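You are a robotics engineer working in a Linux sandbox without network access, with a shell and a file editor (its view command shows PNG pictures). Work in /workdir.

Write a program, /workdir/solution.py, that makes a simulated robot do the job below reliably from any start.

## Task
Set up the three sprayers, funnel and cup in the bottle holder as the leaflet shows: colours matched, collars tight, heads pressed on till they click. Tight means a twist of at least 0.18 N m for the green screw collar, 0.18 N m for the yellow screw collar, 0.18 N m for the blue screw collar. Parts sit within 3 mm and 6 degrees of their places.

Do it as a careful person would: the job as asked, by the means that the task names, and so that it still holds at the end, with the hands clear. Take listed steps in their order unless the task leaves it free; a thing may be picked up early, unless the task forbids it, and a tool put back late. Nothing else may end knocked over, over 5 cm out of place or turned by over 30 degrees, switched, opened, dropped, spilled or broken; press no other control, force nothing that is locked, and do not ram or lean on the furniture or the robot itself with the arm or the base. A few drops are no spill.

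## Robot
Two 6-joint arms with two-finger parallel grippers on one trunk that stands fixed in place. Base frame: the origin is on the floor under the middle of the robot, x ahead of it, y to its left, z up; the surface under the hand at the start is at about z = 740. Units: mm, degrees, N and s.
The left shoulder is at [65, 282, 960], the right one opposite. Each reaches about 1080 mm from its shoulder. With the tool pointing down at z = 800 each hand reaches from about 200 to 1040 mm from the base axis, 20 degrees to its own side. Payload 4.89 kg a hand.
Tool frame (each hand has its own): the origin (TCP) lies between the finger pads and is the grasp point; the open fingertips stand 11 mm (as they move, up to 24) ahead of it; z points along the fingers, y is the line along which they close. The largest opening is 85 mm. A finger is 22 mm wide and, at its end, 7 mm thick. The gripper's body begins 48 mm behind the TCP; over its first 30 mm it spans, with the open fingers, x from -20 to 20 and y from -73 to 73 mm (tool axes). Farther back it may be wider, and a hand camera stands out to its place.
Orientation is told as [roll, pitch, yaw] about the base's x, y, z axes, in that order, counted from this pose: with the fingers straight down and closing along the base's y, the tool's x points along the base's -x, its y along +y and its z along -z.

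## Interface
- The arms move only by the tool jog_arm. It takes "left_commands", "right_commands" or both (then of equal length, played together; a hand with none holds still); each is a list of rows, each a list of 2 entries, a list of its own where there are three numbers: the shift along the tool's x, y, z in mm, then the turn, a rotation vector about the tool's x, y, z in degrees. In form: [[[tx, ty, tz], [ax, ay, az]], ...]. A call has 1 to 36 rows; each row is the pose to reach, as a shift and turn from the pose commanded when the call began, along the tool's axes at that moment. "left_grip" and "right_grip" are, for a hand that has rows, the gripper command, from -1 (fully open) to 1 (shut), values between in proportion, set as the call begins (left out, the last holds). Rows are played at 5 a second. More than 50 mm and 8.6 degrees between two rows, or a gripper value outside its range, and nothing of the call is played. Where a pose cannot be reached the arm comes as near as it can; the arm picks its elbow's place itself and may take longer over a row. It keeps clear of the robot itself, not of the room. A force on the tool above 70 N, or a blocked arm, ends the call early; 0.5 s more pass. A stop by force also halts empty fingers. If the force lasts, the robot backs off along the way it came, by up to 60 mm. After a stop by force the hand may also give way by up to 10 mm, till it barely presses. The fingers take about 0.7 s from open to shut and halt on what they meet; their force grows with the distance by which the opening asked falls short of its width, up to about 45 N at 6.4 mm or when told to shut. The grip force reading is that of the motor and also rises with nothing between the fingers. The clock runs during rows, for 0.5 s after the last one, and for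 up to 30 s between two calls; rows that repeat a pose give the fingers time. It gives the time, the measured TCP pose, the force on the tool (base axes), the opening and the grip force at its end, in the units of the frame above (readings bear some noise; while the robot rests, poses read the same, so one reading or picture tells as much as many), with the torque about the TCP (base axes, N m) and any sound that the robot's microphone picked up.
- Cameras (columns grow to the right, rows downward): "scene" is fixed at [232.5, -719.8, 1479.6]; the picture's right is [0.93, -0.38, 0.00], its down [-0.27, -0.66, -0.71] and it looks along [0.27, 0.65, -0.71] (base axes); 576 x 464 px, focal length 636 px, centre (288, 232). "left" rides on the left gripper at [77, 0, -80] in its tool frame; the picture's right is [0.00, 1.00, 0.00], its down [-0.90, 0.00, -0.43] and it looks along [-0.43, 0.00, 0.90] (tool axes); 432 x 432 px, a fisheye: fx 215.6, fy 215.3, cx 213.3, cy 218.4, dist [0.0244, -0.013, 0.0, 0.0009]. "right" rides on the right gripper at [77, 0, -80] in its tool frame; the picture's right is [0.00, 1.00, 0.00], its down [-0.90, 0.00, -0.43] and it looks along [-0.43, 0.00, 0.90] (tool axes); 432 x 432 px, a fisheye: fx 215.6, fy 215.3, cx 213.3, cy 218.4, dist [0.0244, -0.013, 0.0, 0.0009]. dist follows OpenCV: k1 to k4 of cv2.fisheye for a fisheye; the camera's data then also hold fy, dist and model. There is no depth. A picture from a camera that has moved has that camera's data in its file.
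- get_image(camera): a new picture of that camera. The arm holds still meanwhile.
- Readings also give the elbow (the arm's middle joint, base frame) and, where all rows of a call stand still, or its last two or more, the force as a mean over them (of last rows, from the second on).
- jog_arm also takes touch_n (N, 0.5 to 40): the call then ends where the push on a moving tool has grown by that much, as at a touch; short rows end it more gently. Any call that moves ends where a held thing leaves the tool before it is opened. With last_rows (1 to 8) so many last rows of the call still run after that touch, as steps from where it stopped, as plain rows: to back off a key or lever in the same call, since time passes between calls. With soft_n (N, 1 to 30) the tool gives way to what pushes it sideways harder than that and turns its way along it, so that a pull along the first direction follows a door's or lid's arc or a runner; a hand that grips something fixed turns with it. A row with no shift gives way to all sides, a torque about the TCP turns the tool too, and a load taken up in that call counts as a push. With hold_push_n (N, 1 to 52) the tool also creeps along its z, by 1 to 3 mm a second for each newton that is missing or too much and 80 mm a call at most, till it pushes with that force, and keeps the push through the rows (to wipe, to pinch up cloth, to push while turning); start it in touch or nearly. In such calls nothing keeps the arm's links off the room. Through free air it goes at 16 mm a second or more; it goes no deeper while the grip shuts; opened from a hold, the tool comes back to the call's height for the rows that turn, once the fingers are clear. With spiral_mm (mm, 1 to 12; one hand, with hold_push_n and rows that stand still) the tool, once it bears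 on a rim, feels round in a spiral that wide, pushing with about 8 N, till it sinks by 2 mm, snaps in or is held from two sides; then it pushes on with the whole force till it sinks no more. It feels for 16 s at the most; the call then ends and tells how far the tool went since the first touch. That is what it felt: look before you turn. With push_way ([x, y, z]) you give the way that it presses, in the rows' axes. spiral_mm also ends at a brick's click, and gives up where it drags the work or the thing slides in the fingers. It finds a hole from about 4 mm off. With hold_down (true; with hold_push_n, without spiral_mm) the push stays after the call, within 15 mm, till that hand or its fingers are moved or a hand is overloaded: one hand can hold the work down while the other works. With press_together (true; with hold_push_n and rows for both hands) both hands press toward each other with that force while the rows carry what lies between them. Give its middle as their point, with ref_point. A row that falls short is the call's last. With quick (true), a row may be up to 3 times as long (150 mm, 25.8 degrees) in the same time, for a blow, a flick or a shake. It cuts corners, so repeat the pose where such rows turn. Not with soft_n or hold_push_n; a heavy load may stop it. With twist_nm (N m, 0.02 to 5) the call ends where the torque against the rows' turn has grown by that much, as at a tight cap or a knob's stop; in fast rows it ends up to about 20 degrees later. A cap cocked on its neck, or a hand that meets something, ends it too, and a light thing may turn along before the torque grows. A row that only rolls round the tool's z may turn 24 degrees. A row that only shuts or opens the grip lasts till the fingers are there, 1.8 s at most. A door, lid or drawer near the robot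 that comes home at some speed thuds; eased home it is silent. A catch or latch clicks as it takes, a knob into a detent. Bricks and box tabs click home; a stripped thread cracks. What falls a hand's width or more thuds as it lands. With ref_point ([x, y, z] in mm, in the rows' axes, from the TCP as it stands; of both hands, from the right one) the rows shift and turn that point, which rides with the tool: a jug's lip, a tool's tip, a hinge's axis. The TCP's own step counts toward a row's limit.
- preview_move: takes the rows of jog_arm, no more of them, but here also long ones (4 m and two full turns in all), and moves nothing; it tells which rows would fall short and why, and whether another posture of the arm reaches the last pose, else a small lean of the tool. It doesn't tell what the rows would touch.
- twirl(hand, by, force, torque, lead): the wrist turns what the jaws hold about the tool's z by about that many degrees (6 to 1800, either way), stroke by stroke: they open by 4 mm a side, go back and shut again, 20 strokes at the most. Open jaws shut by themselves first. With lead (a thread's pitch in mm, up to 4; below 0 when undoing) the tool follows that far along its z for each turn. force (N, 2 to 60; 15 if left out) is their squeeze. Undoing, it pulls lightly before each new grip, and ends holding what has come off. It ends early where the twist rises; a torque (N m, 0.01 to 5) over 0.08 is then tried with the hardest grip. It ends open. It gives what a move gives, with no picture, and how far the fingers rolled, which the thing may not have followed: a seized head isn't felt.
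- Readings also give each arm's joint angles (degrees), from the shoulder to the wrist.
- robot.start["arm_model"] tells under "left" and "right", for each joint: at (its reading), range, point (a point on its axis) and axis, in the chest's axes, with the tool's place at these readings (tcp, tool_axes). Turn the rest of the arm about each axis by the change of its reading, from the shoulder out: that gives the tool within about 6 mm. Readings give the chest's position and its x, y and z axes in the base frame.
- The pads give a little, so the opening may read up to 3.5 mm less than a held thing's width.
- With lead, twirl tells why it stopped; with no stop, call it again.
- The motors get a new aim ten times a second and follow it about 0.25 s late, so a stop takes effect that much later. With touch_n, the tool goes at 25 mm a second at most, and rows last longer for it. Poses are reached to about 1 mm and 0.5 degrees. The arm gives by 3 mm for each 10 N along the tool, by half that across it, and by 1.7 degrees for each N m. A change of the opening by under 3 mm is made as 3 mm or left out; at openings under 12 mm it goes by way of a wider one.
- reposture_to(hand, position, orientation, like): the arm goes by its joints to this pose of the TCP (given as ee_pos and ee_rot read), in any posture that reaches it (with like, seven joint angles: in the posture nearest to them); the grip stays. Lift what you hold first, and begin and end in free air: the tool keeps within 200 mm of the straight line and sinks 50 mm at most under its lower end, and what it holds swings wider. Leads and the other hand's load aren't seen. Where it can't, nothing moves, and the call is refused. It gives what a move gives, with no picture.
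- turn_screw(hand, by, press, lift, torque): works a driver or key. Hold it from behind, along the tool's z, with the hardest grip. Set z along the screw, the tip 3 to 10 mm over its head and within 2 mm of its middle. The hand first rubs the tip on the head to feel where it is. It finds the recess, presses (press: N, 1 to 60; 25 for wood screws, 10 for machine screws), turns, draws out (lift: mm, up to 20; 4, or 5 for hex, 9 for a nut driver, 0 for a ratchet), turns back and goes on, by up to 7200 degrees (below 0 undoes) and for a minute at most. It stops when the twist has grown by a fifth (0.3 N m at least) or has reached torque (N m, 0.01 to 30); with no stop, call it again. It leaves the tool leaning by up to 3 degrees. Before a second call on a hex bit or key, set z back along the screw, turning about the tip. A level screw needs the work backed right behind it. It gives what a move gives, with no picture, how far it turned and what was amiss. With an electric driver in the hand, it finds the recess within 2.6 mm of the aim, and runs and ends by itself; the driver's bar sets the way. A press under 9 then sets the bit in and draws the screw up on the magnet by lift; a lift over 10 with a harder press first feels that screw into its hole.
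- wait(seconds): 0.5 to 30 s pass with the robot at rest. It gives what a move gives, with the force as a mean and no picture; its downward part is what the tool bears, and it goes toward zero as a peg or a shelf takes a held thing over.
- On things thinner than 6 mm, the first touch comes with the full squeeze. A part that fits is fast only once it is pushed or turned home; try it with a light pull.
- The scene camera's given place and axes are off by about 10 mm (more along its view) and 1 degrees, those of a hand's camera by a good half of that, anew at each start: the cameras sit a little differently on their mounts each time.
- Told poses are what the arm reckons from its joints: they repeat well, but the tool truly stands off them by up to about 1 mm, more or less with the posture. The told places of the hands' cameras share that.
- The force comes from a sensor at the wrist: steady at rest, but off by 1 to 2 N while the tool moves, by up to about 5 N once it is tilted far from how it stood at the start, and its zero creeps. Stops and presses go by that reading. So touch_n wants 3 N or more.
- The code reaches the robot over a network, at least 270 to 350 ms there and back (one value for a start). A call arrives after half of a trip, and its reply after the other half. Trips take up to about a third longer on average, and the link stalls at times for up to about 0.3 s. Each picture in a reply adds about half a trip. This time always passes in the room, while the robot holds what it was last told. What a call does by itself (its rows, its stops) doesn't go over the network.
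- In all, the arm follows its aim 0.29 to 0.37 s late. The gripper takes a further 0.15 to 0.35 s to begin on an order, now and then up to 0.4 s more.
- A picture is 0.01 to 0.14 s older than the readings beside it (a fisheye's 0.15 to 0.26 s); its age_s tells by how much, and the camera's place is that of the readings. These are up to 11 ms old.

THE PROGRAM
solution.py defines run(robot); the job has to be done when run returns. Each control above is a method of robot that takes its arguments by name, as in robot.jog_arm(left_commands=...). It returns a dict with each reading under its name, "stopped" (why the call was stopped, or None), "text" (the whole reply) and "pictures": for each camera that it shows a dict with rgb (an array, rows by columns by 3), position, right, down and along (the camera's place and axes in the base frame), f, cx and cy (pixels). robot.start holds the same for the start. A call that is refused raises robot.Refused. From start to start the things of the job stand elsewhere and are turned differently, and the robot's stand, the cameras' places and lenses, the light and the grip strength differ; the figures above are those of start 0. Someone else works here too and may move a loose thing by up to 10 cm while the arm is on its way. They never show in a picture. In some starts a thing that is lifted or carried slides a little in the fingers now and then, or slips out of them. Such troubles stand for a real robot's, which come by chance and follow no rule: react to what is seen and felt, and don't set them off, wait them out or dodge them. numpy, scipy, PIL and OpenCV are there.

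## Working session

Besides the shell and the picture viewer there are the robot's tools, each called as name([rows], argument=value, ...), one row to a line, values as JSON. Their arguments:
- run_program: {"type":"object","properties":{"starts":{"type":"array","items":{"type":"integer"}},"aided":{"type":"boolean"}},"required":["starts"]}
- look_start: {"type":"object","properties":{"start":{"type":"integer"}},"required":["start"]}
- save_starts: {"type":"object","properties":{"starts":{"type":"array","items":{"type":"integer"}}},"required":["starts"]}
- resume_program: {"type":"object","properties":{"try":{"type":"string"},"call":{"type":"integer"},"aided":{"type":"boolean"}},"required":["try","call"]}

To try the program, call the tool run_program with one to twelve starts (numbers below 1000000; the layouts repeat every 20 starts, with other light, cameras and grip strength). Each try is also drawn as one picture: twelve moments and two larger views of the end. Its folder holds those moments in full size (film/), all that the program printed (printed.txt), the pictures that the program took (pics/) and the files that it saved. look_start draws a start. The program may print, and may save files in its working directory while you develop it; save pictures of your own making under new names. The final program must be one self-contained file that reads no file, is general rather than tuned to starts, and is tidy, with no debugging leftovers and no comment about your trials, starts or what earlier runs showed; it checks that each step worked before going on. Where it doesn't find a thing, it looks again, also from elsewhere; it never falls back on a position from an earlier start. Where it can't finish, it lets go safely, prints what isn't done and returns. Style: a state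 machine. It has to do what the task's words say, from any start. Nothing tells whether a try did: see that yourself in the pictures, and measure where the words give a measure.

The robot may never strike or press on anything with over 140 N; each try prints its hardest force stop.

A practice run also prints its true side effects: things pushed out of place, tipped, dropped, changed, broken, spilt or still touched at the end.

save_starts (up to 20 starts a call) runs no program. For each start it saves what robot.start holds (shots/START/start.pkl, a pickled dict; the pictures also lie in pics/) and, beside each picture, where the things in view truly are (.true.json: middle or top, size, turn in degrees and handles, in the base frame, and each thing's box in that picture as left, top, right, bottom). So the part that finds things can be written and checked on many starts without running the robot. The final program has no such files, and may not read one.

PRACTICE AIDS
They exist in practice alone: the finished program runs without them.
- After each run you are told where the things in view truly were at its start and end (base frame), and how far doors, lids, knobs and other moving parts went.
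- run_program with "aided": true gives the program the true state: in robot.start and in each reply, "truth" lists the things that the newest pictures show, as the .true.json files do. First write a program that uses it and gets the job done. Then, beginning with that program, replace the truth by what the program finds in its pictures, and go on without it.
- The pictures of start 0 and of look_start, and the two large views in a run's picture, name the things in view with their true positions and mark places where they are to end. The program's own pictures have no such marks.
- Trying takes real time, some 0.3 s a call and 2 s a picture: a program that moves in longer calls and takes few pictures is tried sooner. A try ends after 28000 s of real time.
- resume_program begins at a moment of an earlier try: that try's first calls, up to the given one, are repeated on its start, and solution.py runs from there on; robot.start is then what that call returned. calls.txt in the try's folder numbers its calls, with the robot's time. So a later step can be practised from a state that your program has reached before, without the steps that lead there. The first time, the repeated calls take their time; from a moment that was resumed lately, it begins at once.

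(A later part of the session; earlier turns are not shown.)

View /workdir/v/m.png

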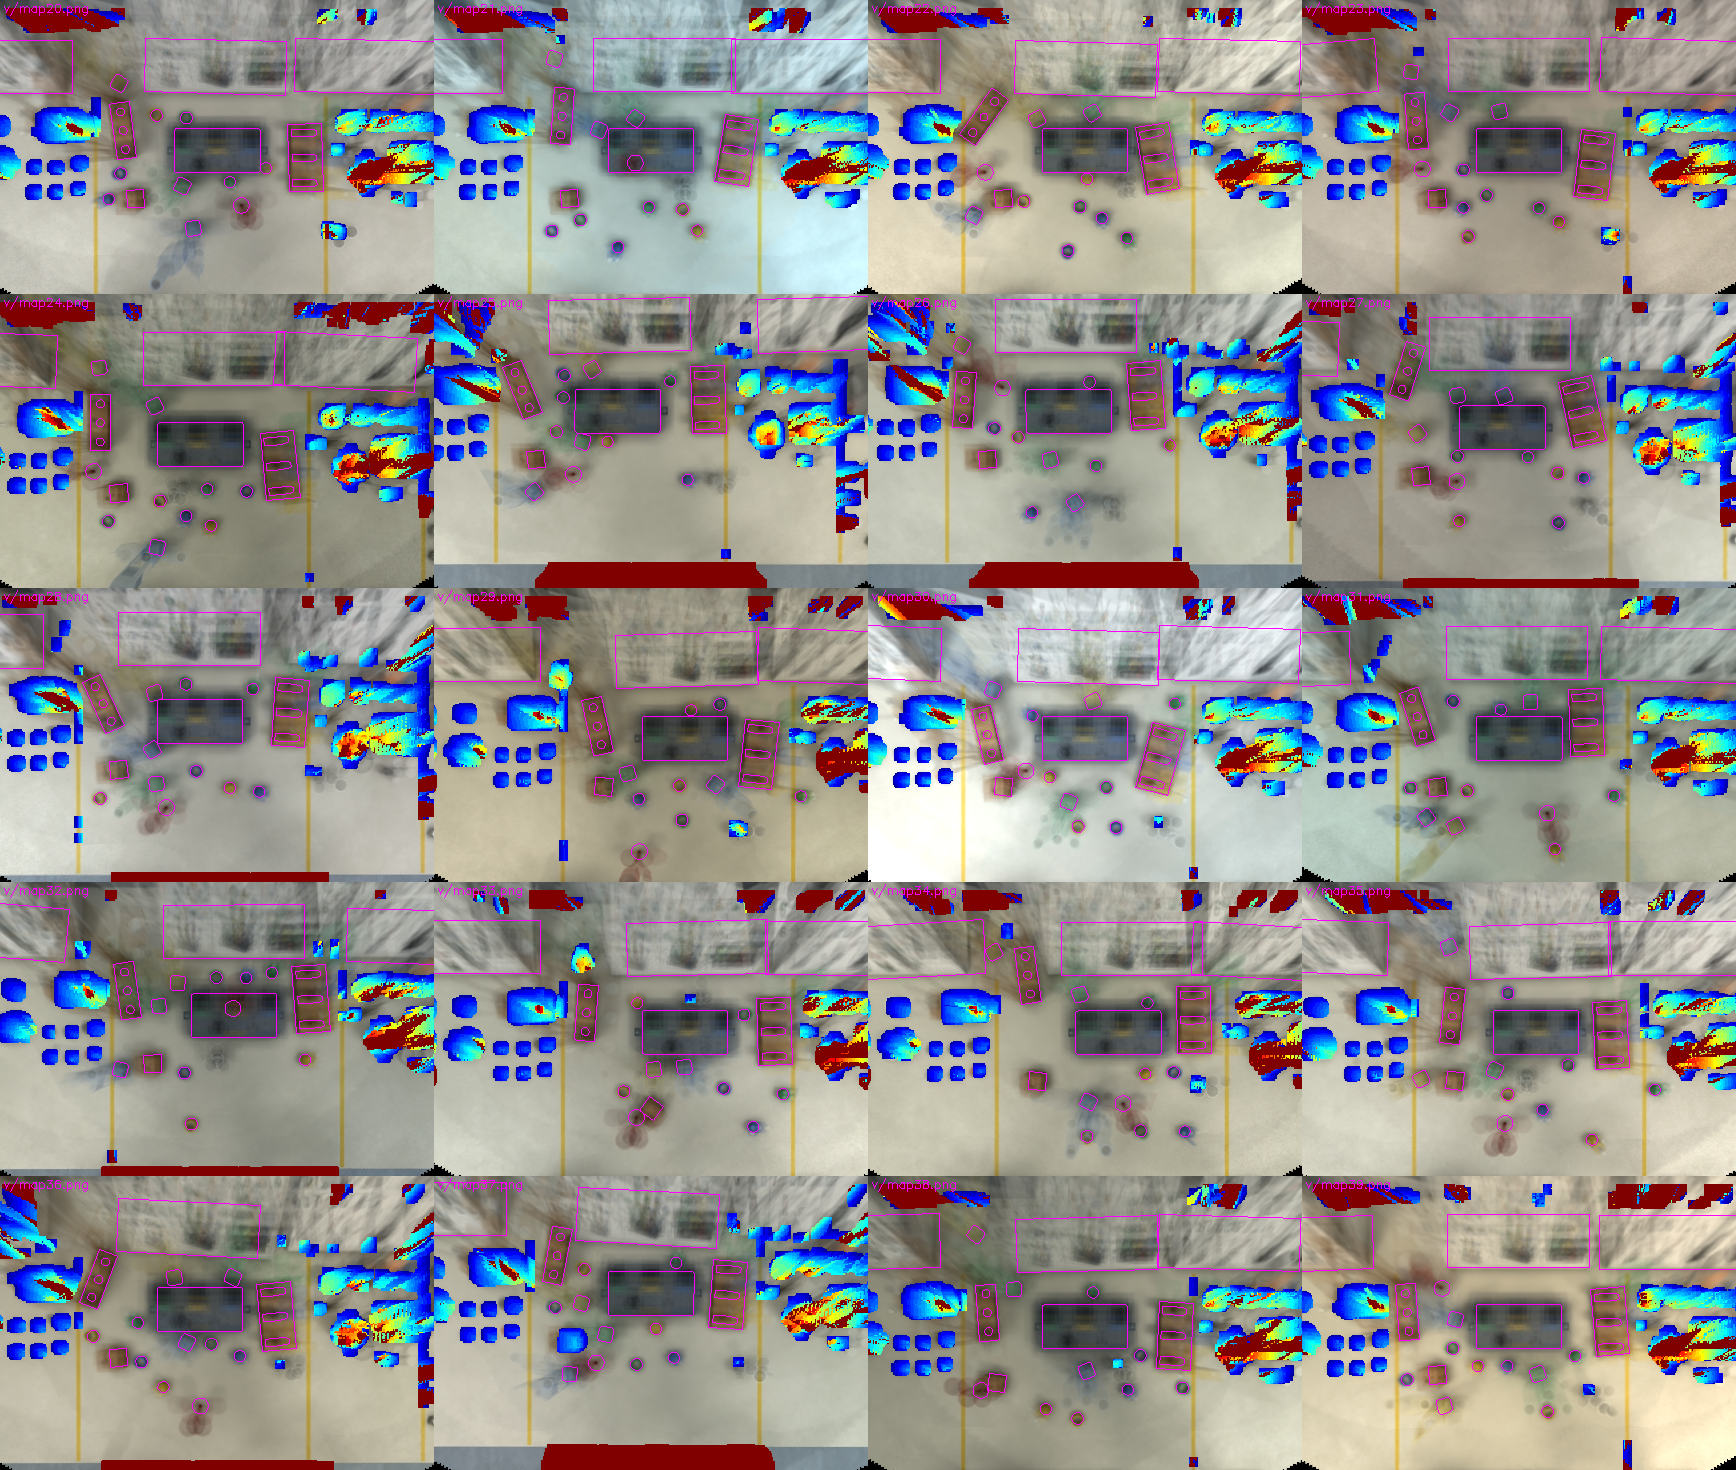

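```bash
cd /workdir && ls dev dev/src runs && cat dev/build.sh && cat dev/src/00_head.py dev/src/10_geometry.py
```

```text
dev:
base.py
build.sh
cache
cam.py
cams0.pkl
data.py
dbg.py
geo.py
lib.py
mont.py
p0.py
p1.py
p2.py
shapefit.py
src
t1.py
t2.py
t3.py
t4.py
t5.py
t6.py
t7.py
t8.py
t9.py

dev/src:
00_head.py
10_geometry.py
20_shapes.py
30_vision.py
35_search.py
40_world.py
50_arms.py

runs:
002_start0
003_start0
004_start0
005_start20
005_start21
005_start22
005_start23
005_start24
005_start25
005_start26
005_start27
005_start28
005_start29
006_start30
006_start31
006_start32
006_start33
006_start34
006_start35
006_start36
006_start37
006_start38
006_start39
007_start0
008_start0
009_start0
010_start0
#!/bin/bash
cd /workdir; cat dev/src/*.py > dev/lib.py
"""Sets up three sprayers, a funnel and a cup in the bottle holder, in the order of the leaflet."""

import functools
import itertools
from dataclasses import dataclass, field
from enum import Enum, auto

import cv2
import numpy as np
from scipy import ndimage
from scipy.spatial import ConvexHull
from scipy.spatial.transform import Rotation


# ---------------------------------------------------------------- geometry

X, Y, Z = np.eye(3)


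def unit(vectors):
    return vectors / (np.linalg.norm(vectors, axis=-1, keepdims=True) + 1e-12)


def turn(vector):
    """Rotation matrix of a rotation vector in degrees."""
    return Rotation.from_rotvec(np.asarray(vector, float), degrees=True).as_matrix()


def turn_vector(rotation):
    return Rotation.from_matrix(rotation).as_rotvec(degrees=True)


def frame(origin=(0, 0, 0), rotation=np.eye(3)):
    pose = np.eye(4)
    pose[:3, :3], pose[:3, 3] = rotation, origin
    return pose


def invert(pose):
    return frame(-pose[:3, :3].T @ pose[:3, 3], pose[:3, :3].T)


def apply(pose, points):
    return np.asarray(points, float) @ pose[:3, :3].T + pose[:3, 3]


def shifted(pose, shift):
    return frame(pose[:3, 3] + shift, pose[:3, :3])


def turned(pose, vector, pivot):
    """The pose after a turn about a point."""
    return frame(pivot, turn(vector)) @ shifted(pose, -np.asarray(pivot))


def wrap(angle, period=360.0):
    return (angle + period / 2) % period - period / 2


def heading(vector):
    return np.degrees(np.arctan2(vector[1], vector[0]))


def angle_between(a, b):
    return np.degrees(np.arctan2(np.linalg.norm(np.cross(a, b)), np.dot(a, b)))


def swing(a, b):
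    """The least rotation that takes direction a to direction b."""
    return turn(unit(np.cross(a, b)) * angle_between(a, b))


def blend(start, end, share):
    """The pose that lies this share of the way from start to end."""
    rotation = turn(share * turn_vector(end[:3, :3] @ start[:3, :3].T)) @ start[:3, :3]
    return frame(start[:3, 3] + share * (end[:3, 3] - start[:3, 3]), rotation)


def circle(radius, z, centre=(0, 0), count=28):
    """Corners of the polygon that keeps closest to a level circle."""
    a = np.arange(count) * 2 * np.pi / count
    radius = radius * (1 + (np.pi / count) ** 2 / 3)
    return np.column_stack([centre[0] + radius * np.cos(a), centre[1] + radius * np.sin(a), np.full(count, z)])


def rounded(half_x, half_y, radius, z, centre=(0, 0)):
    """Corners of a level rectangle with rounded corners."""
    points = []
    for quarter, (sx, sy) in enumerate([(1, 1), (-1, 1), (-1, -1), (1, -1)]):
        for a in (quarter + np.linspace(0, 1, 4)) * np.pi / 2:
            points.append([centre[0] + sx * (half_x - radius) + radius * np.cos(a),
                           centre[1] + sy * (half_y - radius) + radius * np.sin(a), z])
    return np.array(points)


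def box(xs, ys, zs):
    return np.array(list(itertools.product(xs, ys, zs)), float)


def lathe(*profile, centre=(0, 0), count=28):
    """Corners of a round solid, from (radius, height) pairs."""
    return np.vstack([circle(radius, z, centre, count) for radius, z in profile])


def extrude(profile, half_y):
    """Corners of a prism along y, from (x, z) pairs."""
    return np.array([[x, y, z] for x, z in profile for y in (-half_y, half_y)], float)


def points_along(starts, ends, spacing):
    """Evenly spaced points on a list of segments, with the index of each point's segment."""
    lengths = np.linalg.norm(ends - starts, axis=1)
    reach = np.cumsum(lengths)
    at = np.arange(spacing / 2, reach[-1] if len(reach) else 0, spacing)
    index = np.searchsorted(reach, at)
    share = 1 - (reach[index] - at) / lengths[index]
    return starts[index] + share[:, None] * (ends - starts)[index], index


class Shape:
    """A rigid body made of coloured convex solids, with flat marks (holes, stripes) on upward faces."""

    def __init__(self, solids, marks=()):
        self.corners = [np.asarray(corners, float) for corners, _ in solids]
        self.colours = np.array([colour for _, colour in solids])
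        self.marks = list(marks)
        hulls = [ConvexHull(corners) for corners in self.corners]
        planes = [hull.equations[np.unique(hull.equations.round(4), axis=0, return_index=True)[1]]
                  for hull in hulls]
        most = max(map(len, planes))
        self.planes = np.array([p[np.arange(most) % len(p)] for p in planes], np.float32)
        edges = [(hull.points[np.delete(hull.simplices[face], k)], hull.equations[[face, other]], colour)
                 for hull, colour in zip(hulls, self.colours)
                 for face, others in enumerate(hull.neighbors) for k, other in enumerate(others)
                 if face < other and hull.equations[face, :3] @ hull.equations[other, :3] < 0.99999]
        self.edge_ends, self.edge_faces, self.edge_colours = (np.array(column) for column in zip(*edges))
        self.points = np.vstack(self.corners)
        self.centre = (self.points.min(axis=0) + self.points.max(axis=0)) / 2
        self.radius = np.linalg.norm(self.points - self.centre, axis=1).max()

    def skin(self):
        """Points spread over the body's surface."""
        hulls = [ConvexHull(corners) for corners in self.corners]
        starts = np.vstack([hull.points[hull.simplices].reshape(-1, 3) for hull in hulls])
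        ends = np.vstack([hull.points[np.roll(hull.simplices, 1, axis=1)].reshape(-1, 3) for hull in hulls])
        points = np.vstack([self.points, points_along(starts, ends, 4.0)[0]])
        points = points[self.gap(points) > -1]
        return points[np.unique(np.round(points / 7), axis=0, return_index=True)[1]]

    def only_marks(self, colours):
        """The marks of these colours, as thin solids."""
        return Shape([(np.vstack([corners - Z, corners + Z]), colour) for corners, colour in self.marks if colour in colours])

    def cast(self, origins, rays, grow=0.0):
        """How far each ray goes till it meets the body (inf if never), and the colour that it meets."""
        rays = np.asarray(rays, np.float32)
        normals = self.planes[..., :3].reshape(-1, 3).T
        size = (-1,) + self.planes.shape[:2]
        height = (np.asarray(origins, np.float32) @ normals).reshape(size) + self.planes[..., 3] - np.float32(grow)
        slope = (rays @ normals).reshape(size)
        slope[np.abs(slope) < 1e-7] = 1e-7
        crossing = -height / slope
        enter = np.where(slope < 0, crossing, -np.inf).max(axis=2)
        leave = np.where(slope > 0, crossing, np.inf).min(axis=2)
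        enter[(enter >= leave) | (leave < 0)] = np.inf
        return enter.min(axis=1), self.colours[enter.argmin(axis=1)]

    def gap(self, points, solids=slice(None)):
        """A lower bound on each point's distance from the body, below zero inside it."""
        points = np.asarray(points, np.float32)
        return np.min([(points @ planes[:, :3].T + planes[:, 3]).max(axis=1) for planes in self.planes[solids]], axis=0)

    def outline(self, eye, spacing):
        """The colour edges that show from eye: points, outward normals across the view, inside colours."""
        front = self.edge_faces[..., :3] @ eye + self.edge_faces[..., 3] > 0
        rim = front[:, 0] != front[:, 1]
        starts, ends = self.edge_ends[rim, 0], self.edge_ends[rim, 1]
        outward, colours = self.edge_faces[rim, :, :3].sum(axis=1), self.edge_colours[rim]
        painted = np.zeros(len(starts), bool)
        for corners, colour in self.marks:
            if eye[2] > corners[0, 2] + 0.2 * np.linalg.norm(eye - corners[0]):
                following = np.roll(corners, -1, axis=0)
                starts, ends = np.vstack([starts, corners]), np.vstack([ends, following])
                outward = np.vstack([outward, np.cross(following - corners, Z)])
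                colours = np.append(colours, [colour] * len(corners))
                painted = np.append(painted, [True] * len(corners))
        points, index = points_along(starts, ends, spacing)
        normals = unit(np.cross((ends - starts)[index], points - eye))
        normals *= np.sign(np.sum(normals * outward[index], axis=1))[:, None]
        depth, behind = self.cast(eye, unit(points + 0.4 * normals - eye))
        hidden = depth < np.linalg.norm(points - eye, axis=1) - 2.5
        merged = np.isfinite(depth) & (behind == colours[index]) & ~painted[index]
        keep = ~hidden & ~merged
        return points[keep], normals[keep], colours[index][keep]
```

```bash
cd /workdir && cat dev/src/20_shapes.py dev/src/30_vision.py
```

```text
# ---------------------------------------------------------------- the things and the hand (mm)

GREEN, YELLOW, BLUE, RED, WOOD, WHITE, DARK = range(7)
COLOUR_NAMES = {GREEN: "green", YELLOW: "yellow", BLUE: "blue"}

TABLE = 740.0
HOLDER_TOP, POCKET_FLOOR = 40.0, 6.0
POCKETS = {GREEN: (30.0, 90.0), YELLOW: (30.0, 0.0), BLUE: (30.0, -90.0)}
CUP_HOLE, FUNNEL_HOLE = (-37.0, 45.0), (-37.0, -45.0)
RACK_SLOTS = [(-57.0, 0, 10), (0, 0, 10), (57.0, 0, 10)]
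PEG_HEIGHT = 41.5

HOLDER = Shape(
    [(np.vstack([rounded(66, 128, 7, 0), rounded(66, 128, 7, HOLDER_TOP)]), DARK)],
    [(rounded(22.5, 22.5, 3.5, HOLDER_TOP, at), DARK) for at in POCKETS.values()]
    + [(rounded(5.75, 22.4, 0.1, HOLDER_TOP, (x - 31.5, y)), colour) for colour, (x, y) in POCKETS.items()]
    + [(circle(18.1, HOLDER_TOP, CUP_HOLE), DARK), (circle(6.0, HOLDER_TOP, FUNNEL_HOLE), DARK)])
RACK = Shape([(box((-84, 84), (-30, 30), (0, 8)), WOOD), (box((-84, 84), (-22, 22), (114, 122)), WOOD),
              (box((-84, -75), (-22, 22), (7, 115)), WOOD), (box((75, 84), (-22, 22), (7, 115)), WOOD)])
STAND = Shape([(box((-101, 101), (-51, 51), (0, 10)), WOOD)])
BLOCK = Shape([(box((-26, 26), (-26, 26), (0, 40)), WOOD)], [(circle(6, 40), DARK)])
LEAFLET = Shape([(extrude([(0, 0), (152, 264), (160, 264), (160, 0)], 212), WHITE)])

TUBE = Shape([(lathe((11.6, 112.5), (11.6, 122)), WHITE), (lathe((3.1, 8), (3.1, 113), count=10), WHITE)])
CUP = Shape([(lathe((17.4, 0), (17.7, 56)), WHITE)], [(circle(14.3, 56), DARK)])
FUNNEL = Shape([(lathe((5, 27.3), (22.8, 51), (23.4, 61.7)), RED), (lathe((5.4, 1), (5.2, 28), count=12), RED)])


def hoop(outer, inner, bottom, top, count=12):
    """The convex pieces of a ring."""
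    rims = np.stack([circle(radius, z, count=2 * count) for radius in (outer, inner) for z in (bottom, top)])
    return [rims[:, np.arange(2 * k, 2 * k + 3) % (2 * count)].reshape(-1, 3) for k in range(count)]


def bottle_shape(colour):
    body = np.vstack([rounded(20.4, 20.4, 7.8, 0), rounded(21.9, 21.9, 8.8, 2), rounded(21.9, 21.9, 8.8, 88),
                      rounded(17.2, 17.2, 8.3, 98.7)])
    return Shape([(body, colour), (lathe((12.3, 97), (12.3, 121)), colour)], [(circle(8.6, 121), DARK)])


def ring_shape(colour):
    return Shape([(piece, colour) for piece in hoop(17.6, 12.65, 0.6, 9.3)])


def collar_shape(colour):
    return Shape([(lathe((16.5, 0.7), (16.5, 22.2), (15.7, 24.2)), colour), (lathe((5.6, 23), (5.6, 34.5)), WHITE)])


def head_shape(colour):
    body = extrude([(-20.5, 21.3), (36.2, 21.5), (38.4, 35.7), (4.3, 42.8), (-24.3, 36.2)], 10.6)
    return Shape([(body, colour), (box((37, 49.4), (-6.3, 6.3), (22, 34.9)), WHITE),
                  (lathe((11.7, 0), (11.7, 9)), WHITE), (lathe((10, 8), (10, 22)), WHITE),
                  (extrude([(25, 22), (32, 22), (39.5, -15), (35.5, -15)], 4), WHITE)])


@dataclass(frozen=True)
class Kind:
    """How a kind of part is gripped, and how high over the table its foot is on the way in."""
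    name: str
    width: float  # between the fingers
    hold: float  # height on its axis where the fingers grip
    floor: float  # height on its axis that the fingertips stay above
    sides: int  # how often it looks the same in one turn about its axis; 0 if it is round
    entry: float  # where it begins to go in
    seat: float  # where it comes to rest


FUNNELS = Kind("funnel", 48, 56, 43, 0, HOLDER_TOP, 11)
CUPS = Kind("cup", 35, 48, 37, 0, HOLDER_TOP, POCKET_FLOOR)
BOTTLES = Kind("bottle", 44, 80, 64, 4, HOLDER_TOP, POCKET_FLOOR)
RINGS = Kind("neck ring", 35, 6, 1.6, 0, 127, 104)
TUBES = Kind("dip tube", 24, 118, 114, 0, 127, 14.5)
COLLARS = Kind("screw collar", 33, 14, 5, 0, 136.5, 124)
HEADS = Kind("spray head", 22, 31, 19, 1, 151.5, 142.5)
LEAFLET_STEPS = [(FUNNELS, CUPS), (BOTTLES,), (RINGS,), (TUBES,), (COLLARS,), (HEADS,)]

NOZZLE_HEADING = -90.0
TIGHT_COLLAR, THREAD_LEAD, COLLAR_TWIST = 117.0, 3.0, 0.25


def finger_reach(opening):
    """How far the fingertips stand ahead of the tool's origin at this opening."""
    return np.sqrt(57.5 ** 2 - (opening / 2 - 5.65) ** 2) - 33.0


@functools.lru_cache(maxsize=None)
def hand_shape(opening):
    """The gripper with its camera and wrist, in the tool frame."""
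    tip, pad = finger_reach(opening), opening / 2
    knuckle = 68.0 + 5.0 * (opening / 85.0) ** 2
    solids = [box((-20, 20), (-25, 25), (-48, -100)), box((-20, 20), (-43, 43), (-70, -100)),
              lathe((40, -97), (40, -200), count=12), lathe((60, -195), (60, -290), count=8),
              box((64, 102), (-15, 15), (-82, -118)), box((35, 70), (-10, 10), (-100, -128)),
              box((-58, -30), (-16, 16), (-80, -122))]
    for side in (np.array([1, 1, 1]), np.array([1, -1, 1])):
        solids += [
            side * np.vstack([box((-11, 11), (pad, pad + 7), (tip,)),
                              box((-11, 11), (pad, pad + 14), (tip - 9, tip - 40))]),
            side * np.vstack([box((-14, 14), (pad, pad + 18), (tip - 37,)),
                              box((-14, 14), (pad, pad + 34), (tip - 45, tip - 54))]),
            side * np.vstack([box((-20, 20), (pad - 1, pad + 14), (tip - 44,)), box((-20, 20), (6, 21), (-82,))]),
            side * np.vstack([box((-10, 10), (pad + 18, pad + 34), (tip - 48,)),
                              box((-10, 10), (40, knuckle), (-72, -93))])]
    return Shape([(corners, DARK) for corners in solids])


# ---------------------------------------------------------------- cameras

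CAMERA_MOUNT = frame((77, 0, -80), np.array([[0, -0.90328, -0.42905], [1, 0, 0], [0, -0.42905, 0.90328]]))
HUES = {GREEN: (205, 24), YELLOW: (279, 11), BLUE: (127, 22), RED: (353, 18), WOOD: (313, 14)}


def ramp(value, low, high):
    return np.clip((value - low) / (high - low), 0, 1)


def log_colour(rgb):
    """Red and blue against green, and brightness, as logarithms."""
    red, green, blue = np.moveaxis(np.log(np.maximum(rgb, 0) + 4.0), -1, 0)
    return np.stack([red - green, blue - green, (red + green + blue) / 3], axis=-1)


def hue_shares(tone):
    """How much each tone, taken against the table's, has each hue (last axis, 0 to 1)."""
    red, blue = tone[..., 0] + 0.02, tone[..., 1] - 0.04
    hue = np.degrees(np.arctan2(blue, red))
    vivid = ramp(np.hypot(red, blue), 0.14, 0.30) * ramp(tone[..., 2], -2.6, -2.1)
    return np.stack([vivid * ramp(np.abs(wrap(hue - middle)), width + 8, width) for middle, width in HUES.values()], -1)


def colour_level(tone, colour):
    """A level that falls by 1 or more from a thing of this colour to what lies around it."""
    if colour == DARK:
        return -2.0 * tone[..., 2]
    if colour == WHITE:
        return 2.5 * tone[..., 2] - 3.0 * np.hypot(tone[..., 0] + 0.03, tone[..., 1] - 0.08)
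    along, across = np.moveaxis(tone[..., :2] @ turn(HUES[colour][0] * Z)[:2, :2], -1, 0)
    return np.clip(6.0 * (along - np.abs(across)), -1.0, None)


@dataclass
class Camera:
    """What has been learnt about one hand's camera."""
    correction: np.ndarray = field(default_factory=frame)
    table_tint: np.ndarray = field(default_factory=lambda: np.zeros(2))
    margin: float = 7.0


class View:
    """One picture from a hand's fisheye camera."""

    def __init__(self, picture, camera, opening):
        self.camera, self.opening = camera, int(round(opening))
        self.rgb = np.ascontiguousarray(picture["rgb"])
        u, _, vt = np.linalg.svd(np.column_stack([picture["right"], picture["down"], picture["along"]]))
        self.told = frame(picture["position"], u @ vt)
        self.tool = self.told @ invert(CAMERA_MOUNT)
        self.focal = np.array([picture["f"], picture["fy"]])
        self.middle = np.array([picture["cx"], picture["cy"]])
        self.distortion = np.append(np.asarray(picture["dist"])[::-1], 1.0)

    @property
    def pose(self):
        return self.told @ self.camera.correction

    @property
    def eye(self):
        return self.pose[:3, 3]

    def project(self, points):
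        local = apply(invert(self.pose), points)
        across = np.hypot(local[..., 0], local[..., 1]) + 1e-9
        angle = np.arctan2(across, local[..., 2])
        bent = angle * np.polyval(self.distortion, np.minimum(angle, 1.5) ** 2)
        return (self.middle + self.focal * local[..., :2] * (bent / across)[..., None]).astype(np.float32)

    def rays(self):
        """The camera-frame ray through every fourth pixel."""
        height, width = self.rgb.shape[:2]
        spot = (np.stack(np.meshgrid(np.arange(1.5, width, 4), np.arange(1.5, height, 4)), -1) - self.middle) / self.focal
        bent = angle = np.linalg.norm(spot, axis=-1, keepdims=True)
        for _ in range(5):
            angle = bent / np.polyval(self.distortion, angle ** 2)
        return np.concatenate([unit(spot) * np.sin(angle), np.cos(angle)], axis=-1)

    def clear(self):
        """1 where the picture shows the room, 0 on the hand and outside the lens's circle."""
        mount = CAMERA_MOUNT @ self.camera.correction
        rays = self.rays.reshape(-1, 3) @ mount[:3, :3].T
        depth, _ = hand_shape(self.opening).cast(mount[:3, 3] + 45 * rays, rays, self.camera.margin)
        clear = np.isinf(depth).reshape(self.rays.shape[:2]) & (self.rays[..., 2] > 0.53)
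        return cv2.resize(clear.astype(np.float32), self.rgb.shape[1::-1], interpolation=cv2.INTER_LINEAR)

    def in_frame(self, pixels):
        size = np.array(self.rgb.shape[1::-1])
        inside = np.all((pixels > 3) & (pixels < size - 4), axis=-1)
        return inside & (np.linalg.norm((pixels - self.middle) / self.focal, axis=-1) < 1.03)

    def shows(self, point):
        return bool(self.in_frame(self.project(point)) and self.past_hand(point[None])[0])

    def past_hand(self, points):
        """Which points the hand itself does not hide."""
        to_tool = invert(self.tool)
        eye, local = apply(to_tool, self.eye), apply(to_tool, points)
        rays = unit(local - eye)
        depth, _ = hand_shape(self.opening).cast(eye + 45 * rays, rays, self.camera.margin)
        return depth + 45 > np.linalg.norm(local - eye, axis=1)

    def sample(self, image, pixels):
        return cv2.remap(image, pixels, None, cv2.INTER_LINEAR)

    def image(self):
        return self.rgb.astype(np.float32)

    def table_light(self):
        tone = log_colour(cv2.blur(self.image, (5, 5))[::4, ::4])
        alike = np.linalg.norm(tone[..., :2] - self.camera.table_tint, axis=-1) < 0.05
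        light = tone[alike & (tone[..., 2] > 3.8), 2]
        return np.median(light) if len(light) > 50 else np.percentile(tone[..., 2], 85)

    def tone(self, rgb):
        return log_colour(rgb) - np.append(self.camera.table_tint, self.table_light).astype(np.float32)

    def shares(self):
        """Per pixel: the share of each colour, and last how clear the pixel is."""
        tone = self.tone(cv2.GaussianBlur(self.image, (0, 0), 0.8))
        hues = hue_shares(tone)
        around = cv2.medianBlur(np.clip(tone[..., 2] * 60 + 190, 0, 255).astype(np.uint8), 41)
        lighter, pale = tone[..., 2] - (around - 190.0) / 60, ramp(np.hypot(tone[..., 0], tone[..., 1] - 0.06), 0.3, 0.15)
        shares = np.dstack([hues, pale * ramp(lighter, 0.03, 0.2), pale * ramp(lighter, -0.1, -0.5), np.ones_like(pale)])
        return (shares * self.clear()[..., None]).astype(np.float32)

    def bare(self):
        """1 where the picture shows the plain table."""
        tone = self.tone(cv2.GaussianBlur(self.image, (0, 0), 1.5))
        plain = (np.hypot(tone[..., 0], tone[..., 1]) < 0.06) & (np.hypot(*np.gradient(tone[..., 2])) < 0.025)
        return cv2.erode((plain & (tone[..., 2] > -1.0)) * self.clear(), np.ones((3, 3)))


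def table_grid(xs, ys):
    return np.stack(np.meshgrid(xs, ys, [TABLE], indexing="ij"), -1)[:, :, 0]


def learn_table_tint(camera, views):
    """The commonest tint on the table's plane is the table's own, as this camera renders it."""
    grid = table_grid(np.arange(300, 800, 6), np.arange(-450, 450, 6))
    tones = np.vstack([log_colour(view.sample(cv2.blur(view.image, (5, 5)), pixels))[view.sample(view.clear(), pixels) == 1]
                       for view in views if view.camera is camera for pixels in [view.project(grid)]])
    tints = tones[tones[:, 2] > np.percentile(tones[:, 2], 40), :2]
    camera.table_tint = np.median(tints, axis=0)
    for radius in (0.1, 0.05, 0.05):
        camera.table_tint = tints[np.linalg.norm(tints - camera.table_tint, axis=1) < radius].mean(axis=0)


@dataclass(eq=False)
class Thing:
    name: str
    shape: Shape
    pose: np.ndarray = None
    sides: int = 0
    missing: bool = True

    @property
    def middle(self):
        return apply(self.pose, self.shape.centre)

    def gap(self, points, limit):
        """The least distance of the points from this thing, up to limit."""
        near = points[np.sum((points - self.middle) ** 2, axis=1) < (self.shape.radius + limit) ** 2]
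        return min(self.shape.gap(apply(invert(self.pose), near)).min(), limit) if len(near) else limit

    def blocks(self, eye, points):
        """Which points this thing hides from eye."""
        rays, to_here = unit(points - eye), self.middle - eye
        near = np.linalg.norm(np.cross(rays, to_here), axis=1) < self.shape.radius + 1
        if near.any():
            depth, _ = self.shape.cast(apply(invert(self.pose), eye), rays[near] @ self.pose[:3, :3], 0.7)
            near[near] = depth < np.linalg.norm(points[near] - eye, axis=1) - 3
        return near


@dataclass
class Edges:
    """Outline points of a model, and how far out along their normals the picture has an edge."""
    points: np.ndarray
    normals: np.ndarray
    offsets: np.ndarray
    strengths: np.ndarray
    pixel: np.ndarray

    def weights(self, reach):
        miss = self.offsets / self.pixel / max(0.25 * reach, 0.5)
        return self.strengths / (1 + miss ** 2) ** 2 / (0.6 * self.pixel) ** 2

    def slopes(self, pivot):
        """How the offsets follow a shift (mm) and a turn about pivot (degrees)."""
        return np.hstack([self.normals, np.radians(np.cross(self.points - pivot, self.normals))])

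    def hits(self):
        return ramp(self.strengths, 0.05, 0.4) * ramp(np.abs(self.offsets / self.pixel), 1.5, 0.7)


def find_edges(view, shape, pose, reach, others=()):
    """Searches the picture for the shape's outline, up to reach pixels from where it is expected."""
    eye = view.eye
    spacing = np.linalg.norm(apply(pose, shape.centre) - eye) / view.focal[0] * max(1.5, shape.radius / 30)
    points, normals, colours = shape.outline(apply(invert(pose), eye), spacing)
    points, normals = apply(pose, points), normals @ pose[:3, :3].T
    keep = view.in_frame(view.project(points))
    if keep.any():
        keep[keep] = view.past_hand(points[keep])
    for thing in others:
        keep &= ~thing.blocks(eye, points)
    points, normals, colours = points[keep], normals[keep], colours[keep]
    pixel = np.linalg.norm(points - eye, axis=1) / view.focal[0]
    if not len(points):
        return Edges(points, normals, pixel, pixel, pixel)

    steps = np.arange(-reach - 2, reach + 2.1, 0.5)
    probes = points[:, None] + normals[:, None] * (pixel[:, None] * steps)[..., None]
    rgb = ndimage.gaussian_filter1d(view.sample(view.image, view.project(probes)), 1.0, axis=1, mode="nearest")
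    rows = np.arange(len(points))
    level = np.zeros(rgb.shape[:2])
    for colour in set(colours):
        level[colours == colour] = colour_level(view.tone(rgb[colours == colour]), colour)
    change = np.linalg.norm(rgb[:, 4:-2] - rgb[:, 2:-4], axis=2)
    fitting = np.clip(level[:, :-8] - level[:, 8:], 0, 1)
    peak = (change[:, 1:-1] >= change[:, :-2]) & (change[:, 1:-1] >= change[:, 2:])
    strength = peak * fitting * ramp(change[:, 1:-1], 1.5, 10)
    best = np.argmax(strength * change[:, 1:-1] ** 0.3 * np.exp(-0.5 * (steps[4:-4] / reach) ** 2), axis=1)
    before, at, after = (change[rows, best + k] for k in range(3))
    fine = np.clip(0.5 * (before - after) / np.minimum(before - 2 * at + after, -1e-6), -0.5, 0.5)
    return Edges(points, normals, (steps[4 + best] + 0.5 * fine) * pixel, strength[rows, best], pixel)



def agreement(found):
    """The share of the outline's points that lie on an edge of the right colour."""
    hits = np.concatenate([edges.hits() for edges in found] + [np.zeros(8)])
    return float(hits.mean())


def fit_pose(shape, guess, views, spread, reaches, others=(), about=None):
    """Moves a shape onto its edges in the views.

    spread tells how far it may lie off the guess (mm, degrees), along and around the axes of the frame about.
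    """
    about = frame(guess[:3, 3]) if about is None else about
    axes, stiffness = about[:3, :3], 1 / np.square(spread)
    pose, off = guess, np.zeros(6)
    for reach in reaches:
        found = [find_edges(view, shape, pose, reach, others) for view in views]
        matrix, pull = np.diag(stiffness), -stiffness * off
        for edges in found:
            slopes = (edges.slopes(apply(about, off[:3])).reshape(-1, 2, 3) @ axes).reshape(-1, 6)
            weights = edges.weights(reach)
            matrix = matrix + slopes.T @ (slopes * weights[:, None])
            pull = pull + slopes.T @ (weights * edges.offsets)
        off = off + np.linalg.solve(matrix, pull)
        pose = about @ frame(off[:3], turn(off[3:])) @ invert(about) @ guess
    return pose, found


def fit_cameras(views, holder):
    """Finds the holder's pose and the error of each camera's mount together; returns the pose and how well it fits."""
    cameras = list({id(view.camera): view.camera for view in views}.values())
    spread = np.array([100, 100, 0.01, 0.003, 0.003, 30] + [5, 5, 10, 0.7, 0.7, 0.7] * len(cameras))
    for reach in (16, 16, 12, 12, 8, 8, 5, 3, 2, 2, 2):
        errors = [np.append(camera.correction[:3, 3], turn_vector(camera.correction[:3, :3])) for camera in cameras]
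        matrix, pull = np.diag(1 / spread ** 2), -np.concatenate([np.zeros(6)] + errors) / spread ** 2
        found = [find_edges(view, HOLDER, holder, reach) for view in views]
        for view, edges in zip(views, found):
            slopes = np.zeros((len(edges.points), 1 + len(cameras), 6))
            slopes[:, 0] = edges.slopes(holder[:3, 3])
            own = 1 + [camera is view.camera for camera in cameras].index(True)
            slopes[:, own] = -(edges.slopes(view.eye).reshape(-1, 2, 3) @ view.pose[:3, :3]).reshape(-1, 6)
            slopes, weights = slopes.reshape(-1, len(spread)), edges.weights(reach)
            matrix += slopes.T @ (slopes * weights[:, None])
            pull += slopes.T @ (weights * edges.offsets)
        steps = np.linalg.solve(matrix, pull).reshape(-1, 6)
        holder = frame(holder[:3, 3] + steps[0, :3], turn(steps[0, 3:]) @ holder[:3, :3])
        for camera, step in zip(cameras, steps[1:]):
            camera.correction = camera.correction @ frame(step[:3], turn(step[3:]))
    return holder, min(agreement([edges for view, edges in zip(views, found) if view.camera is camera])
                       for camera in cameras)
```

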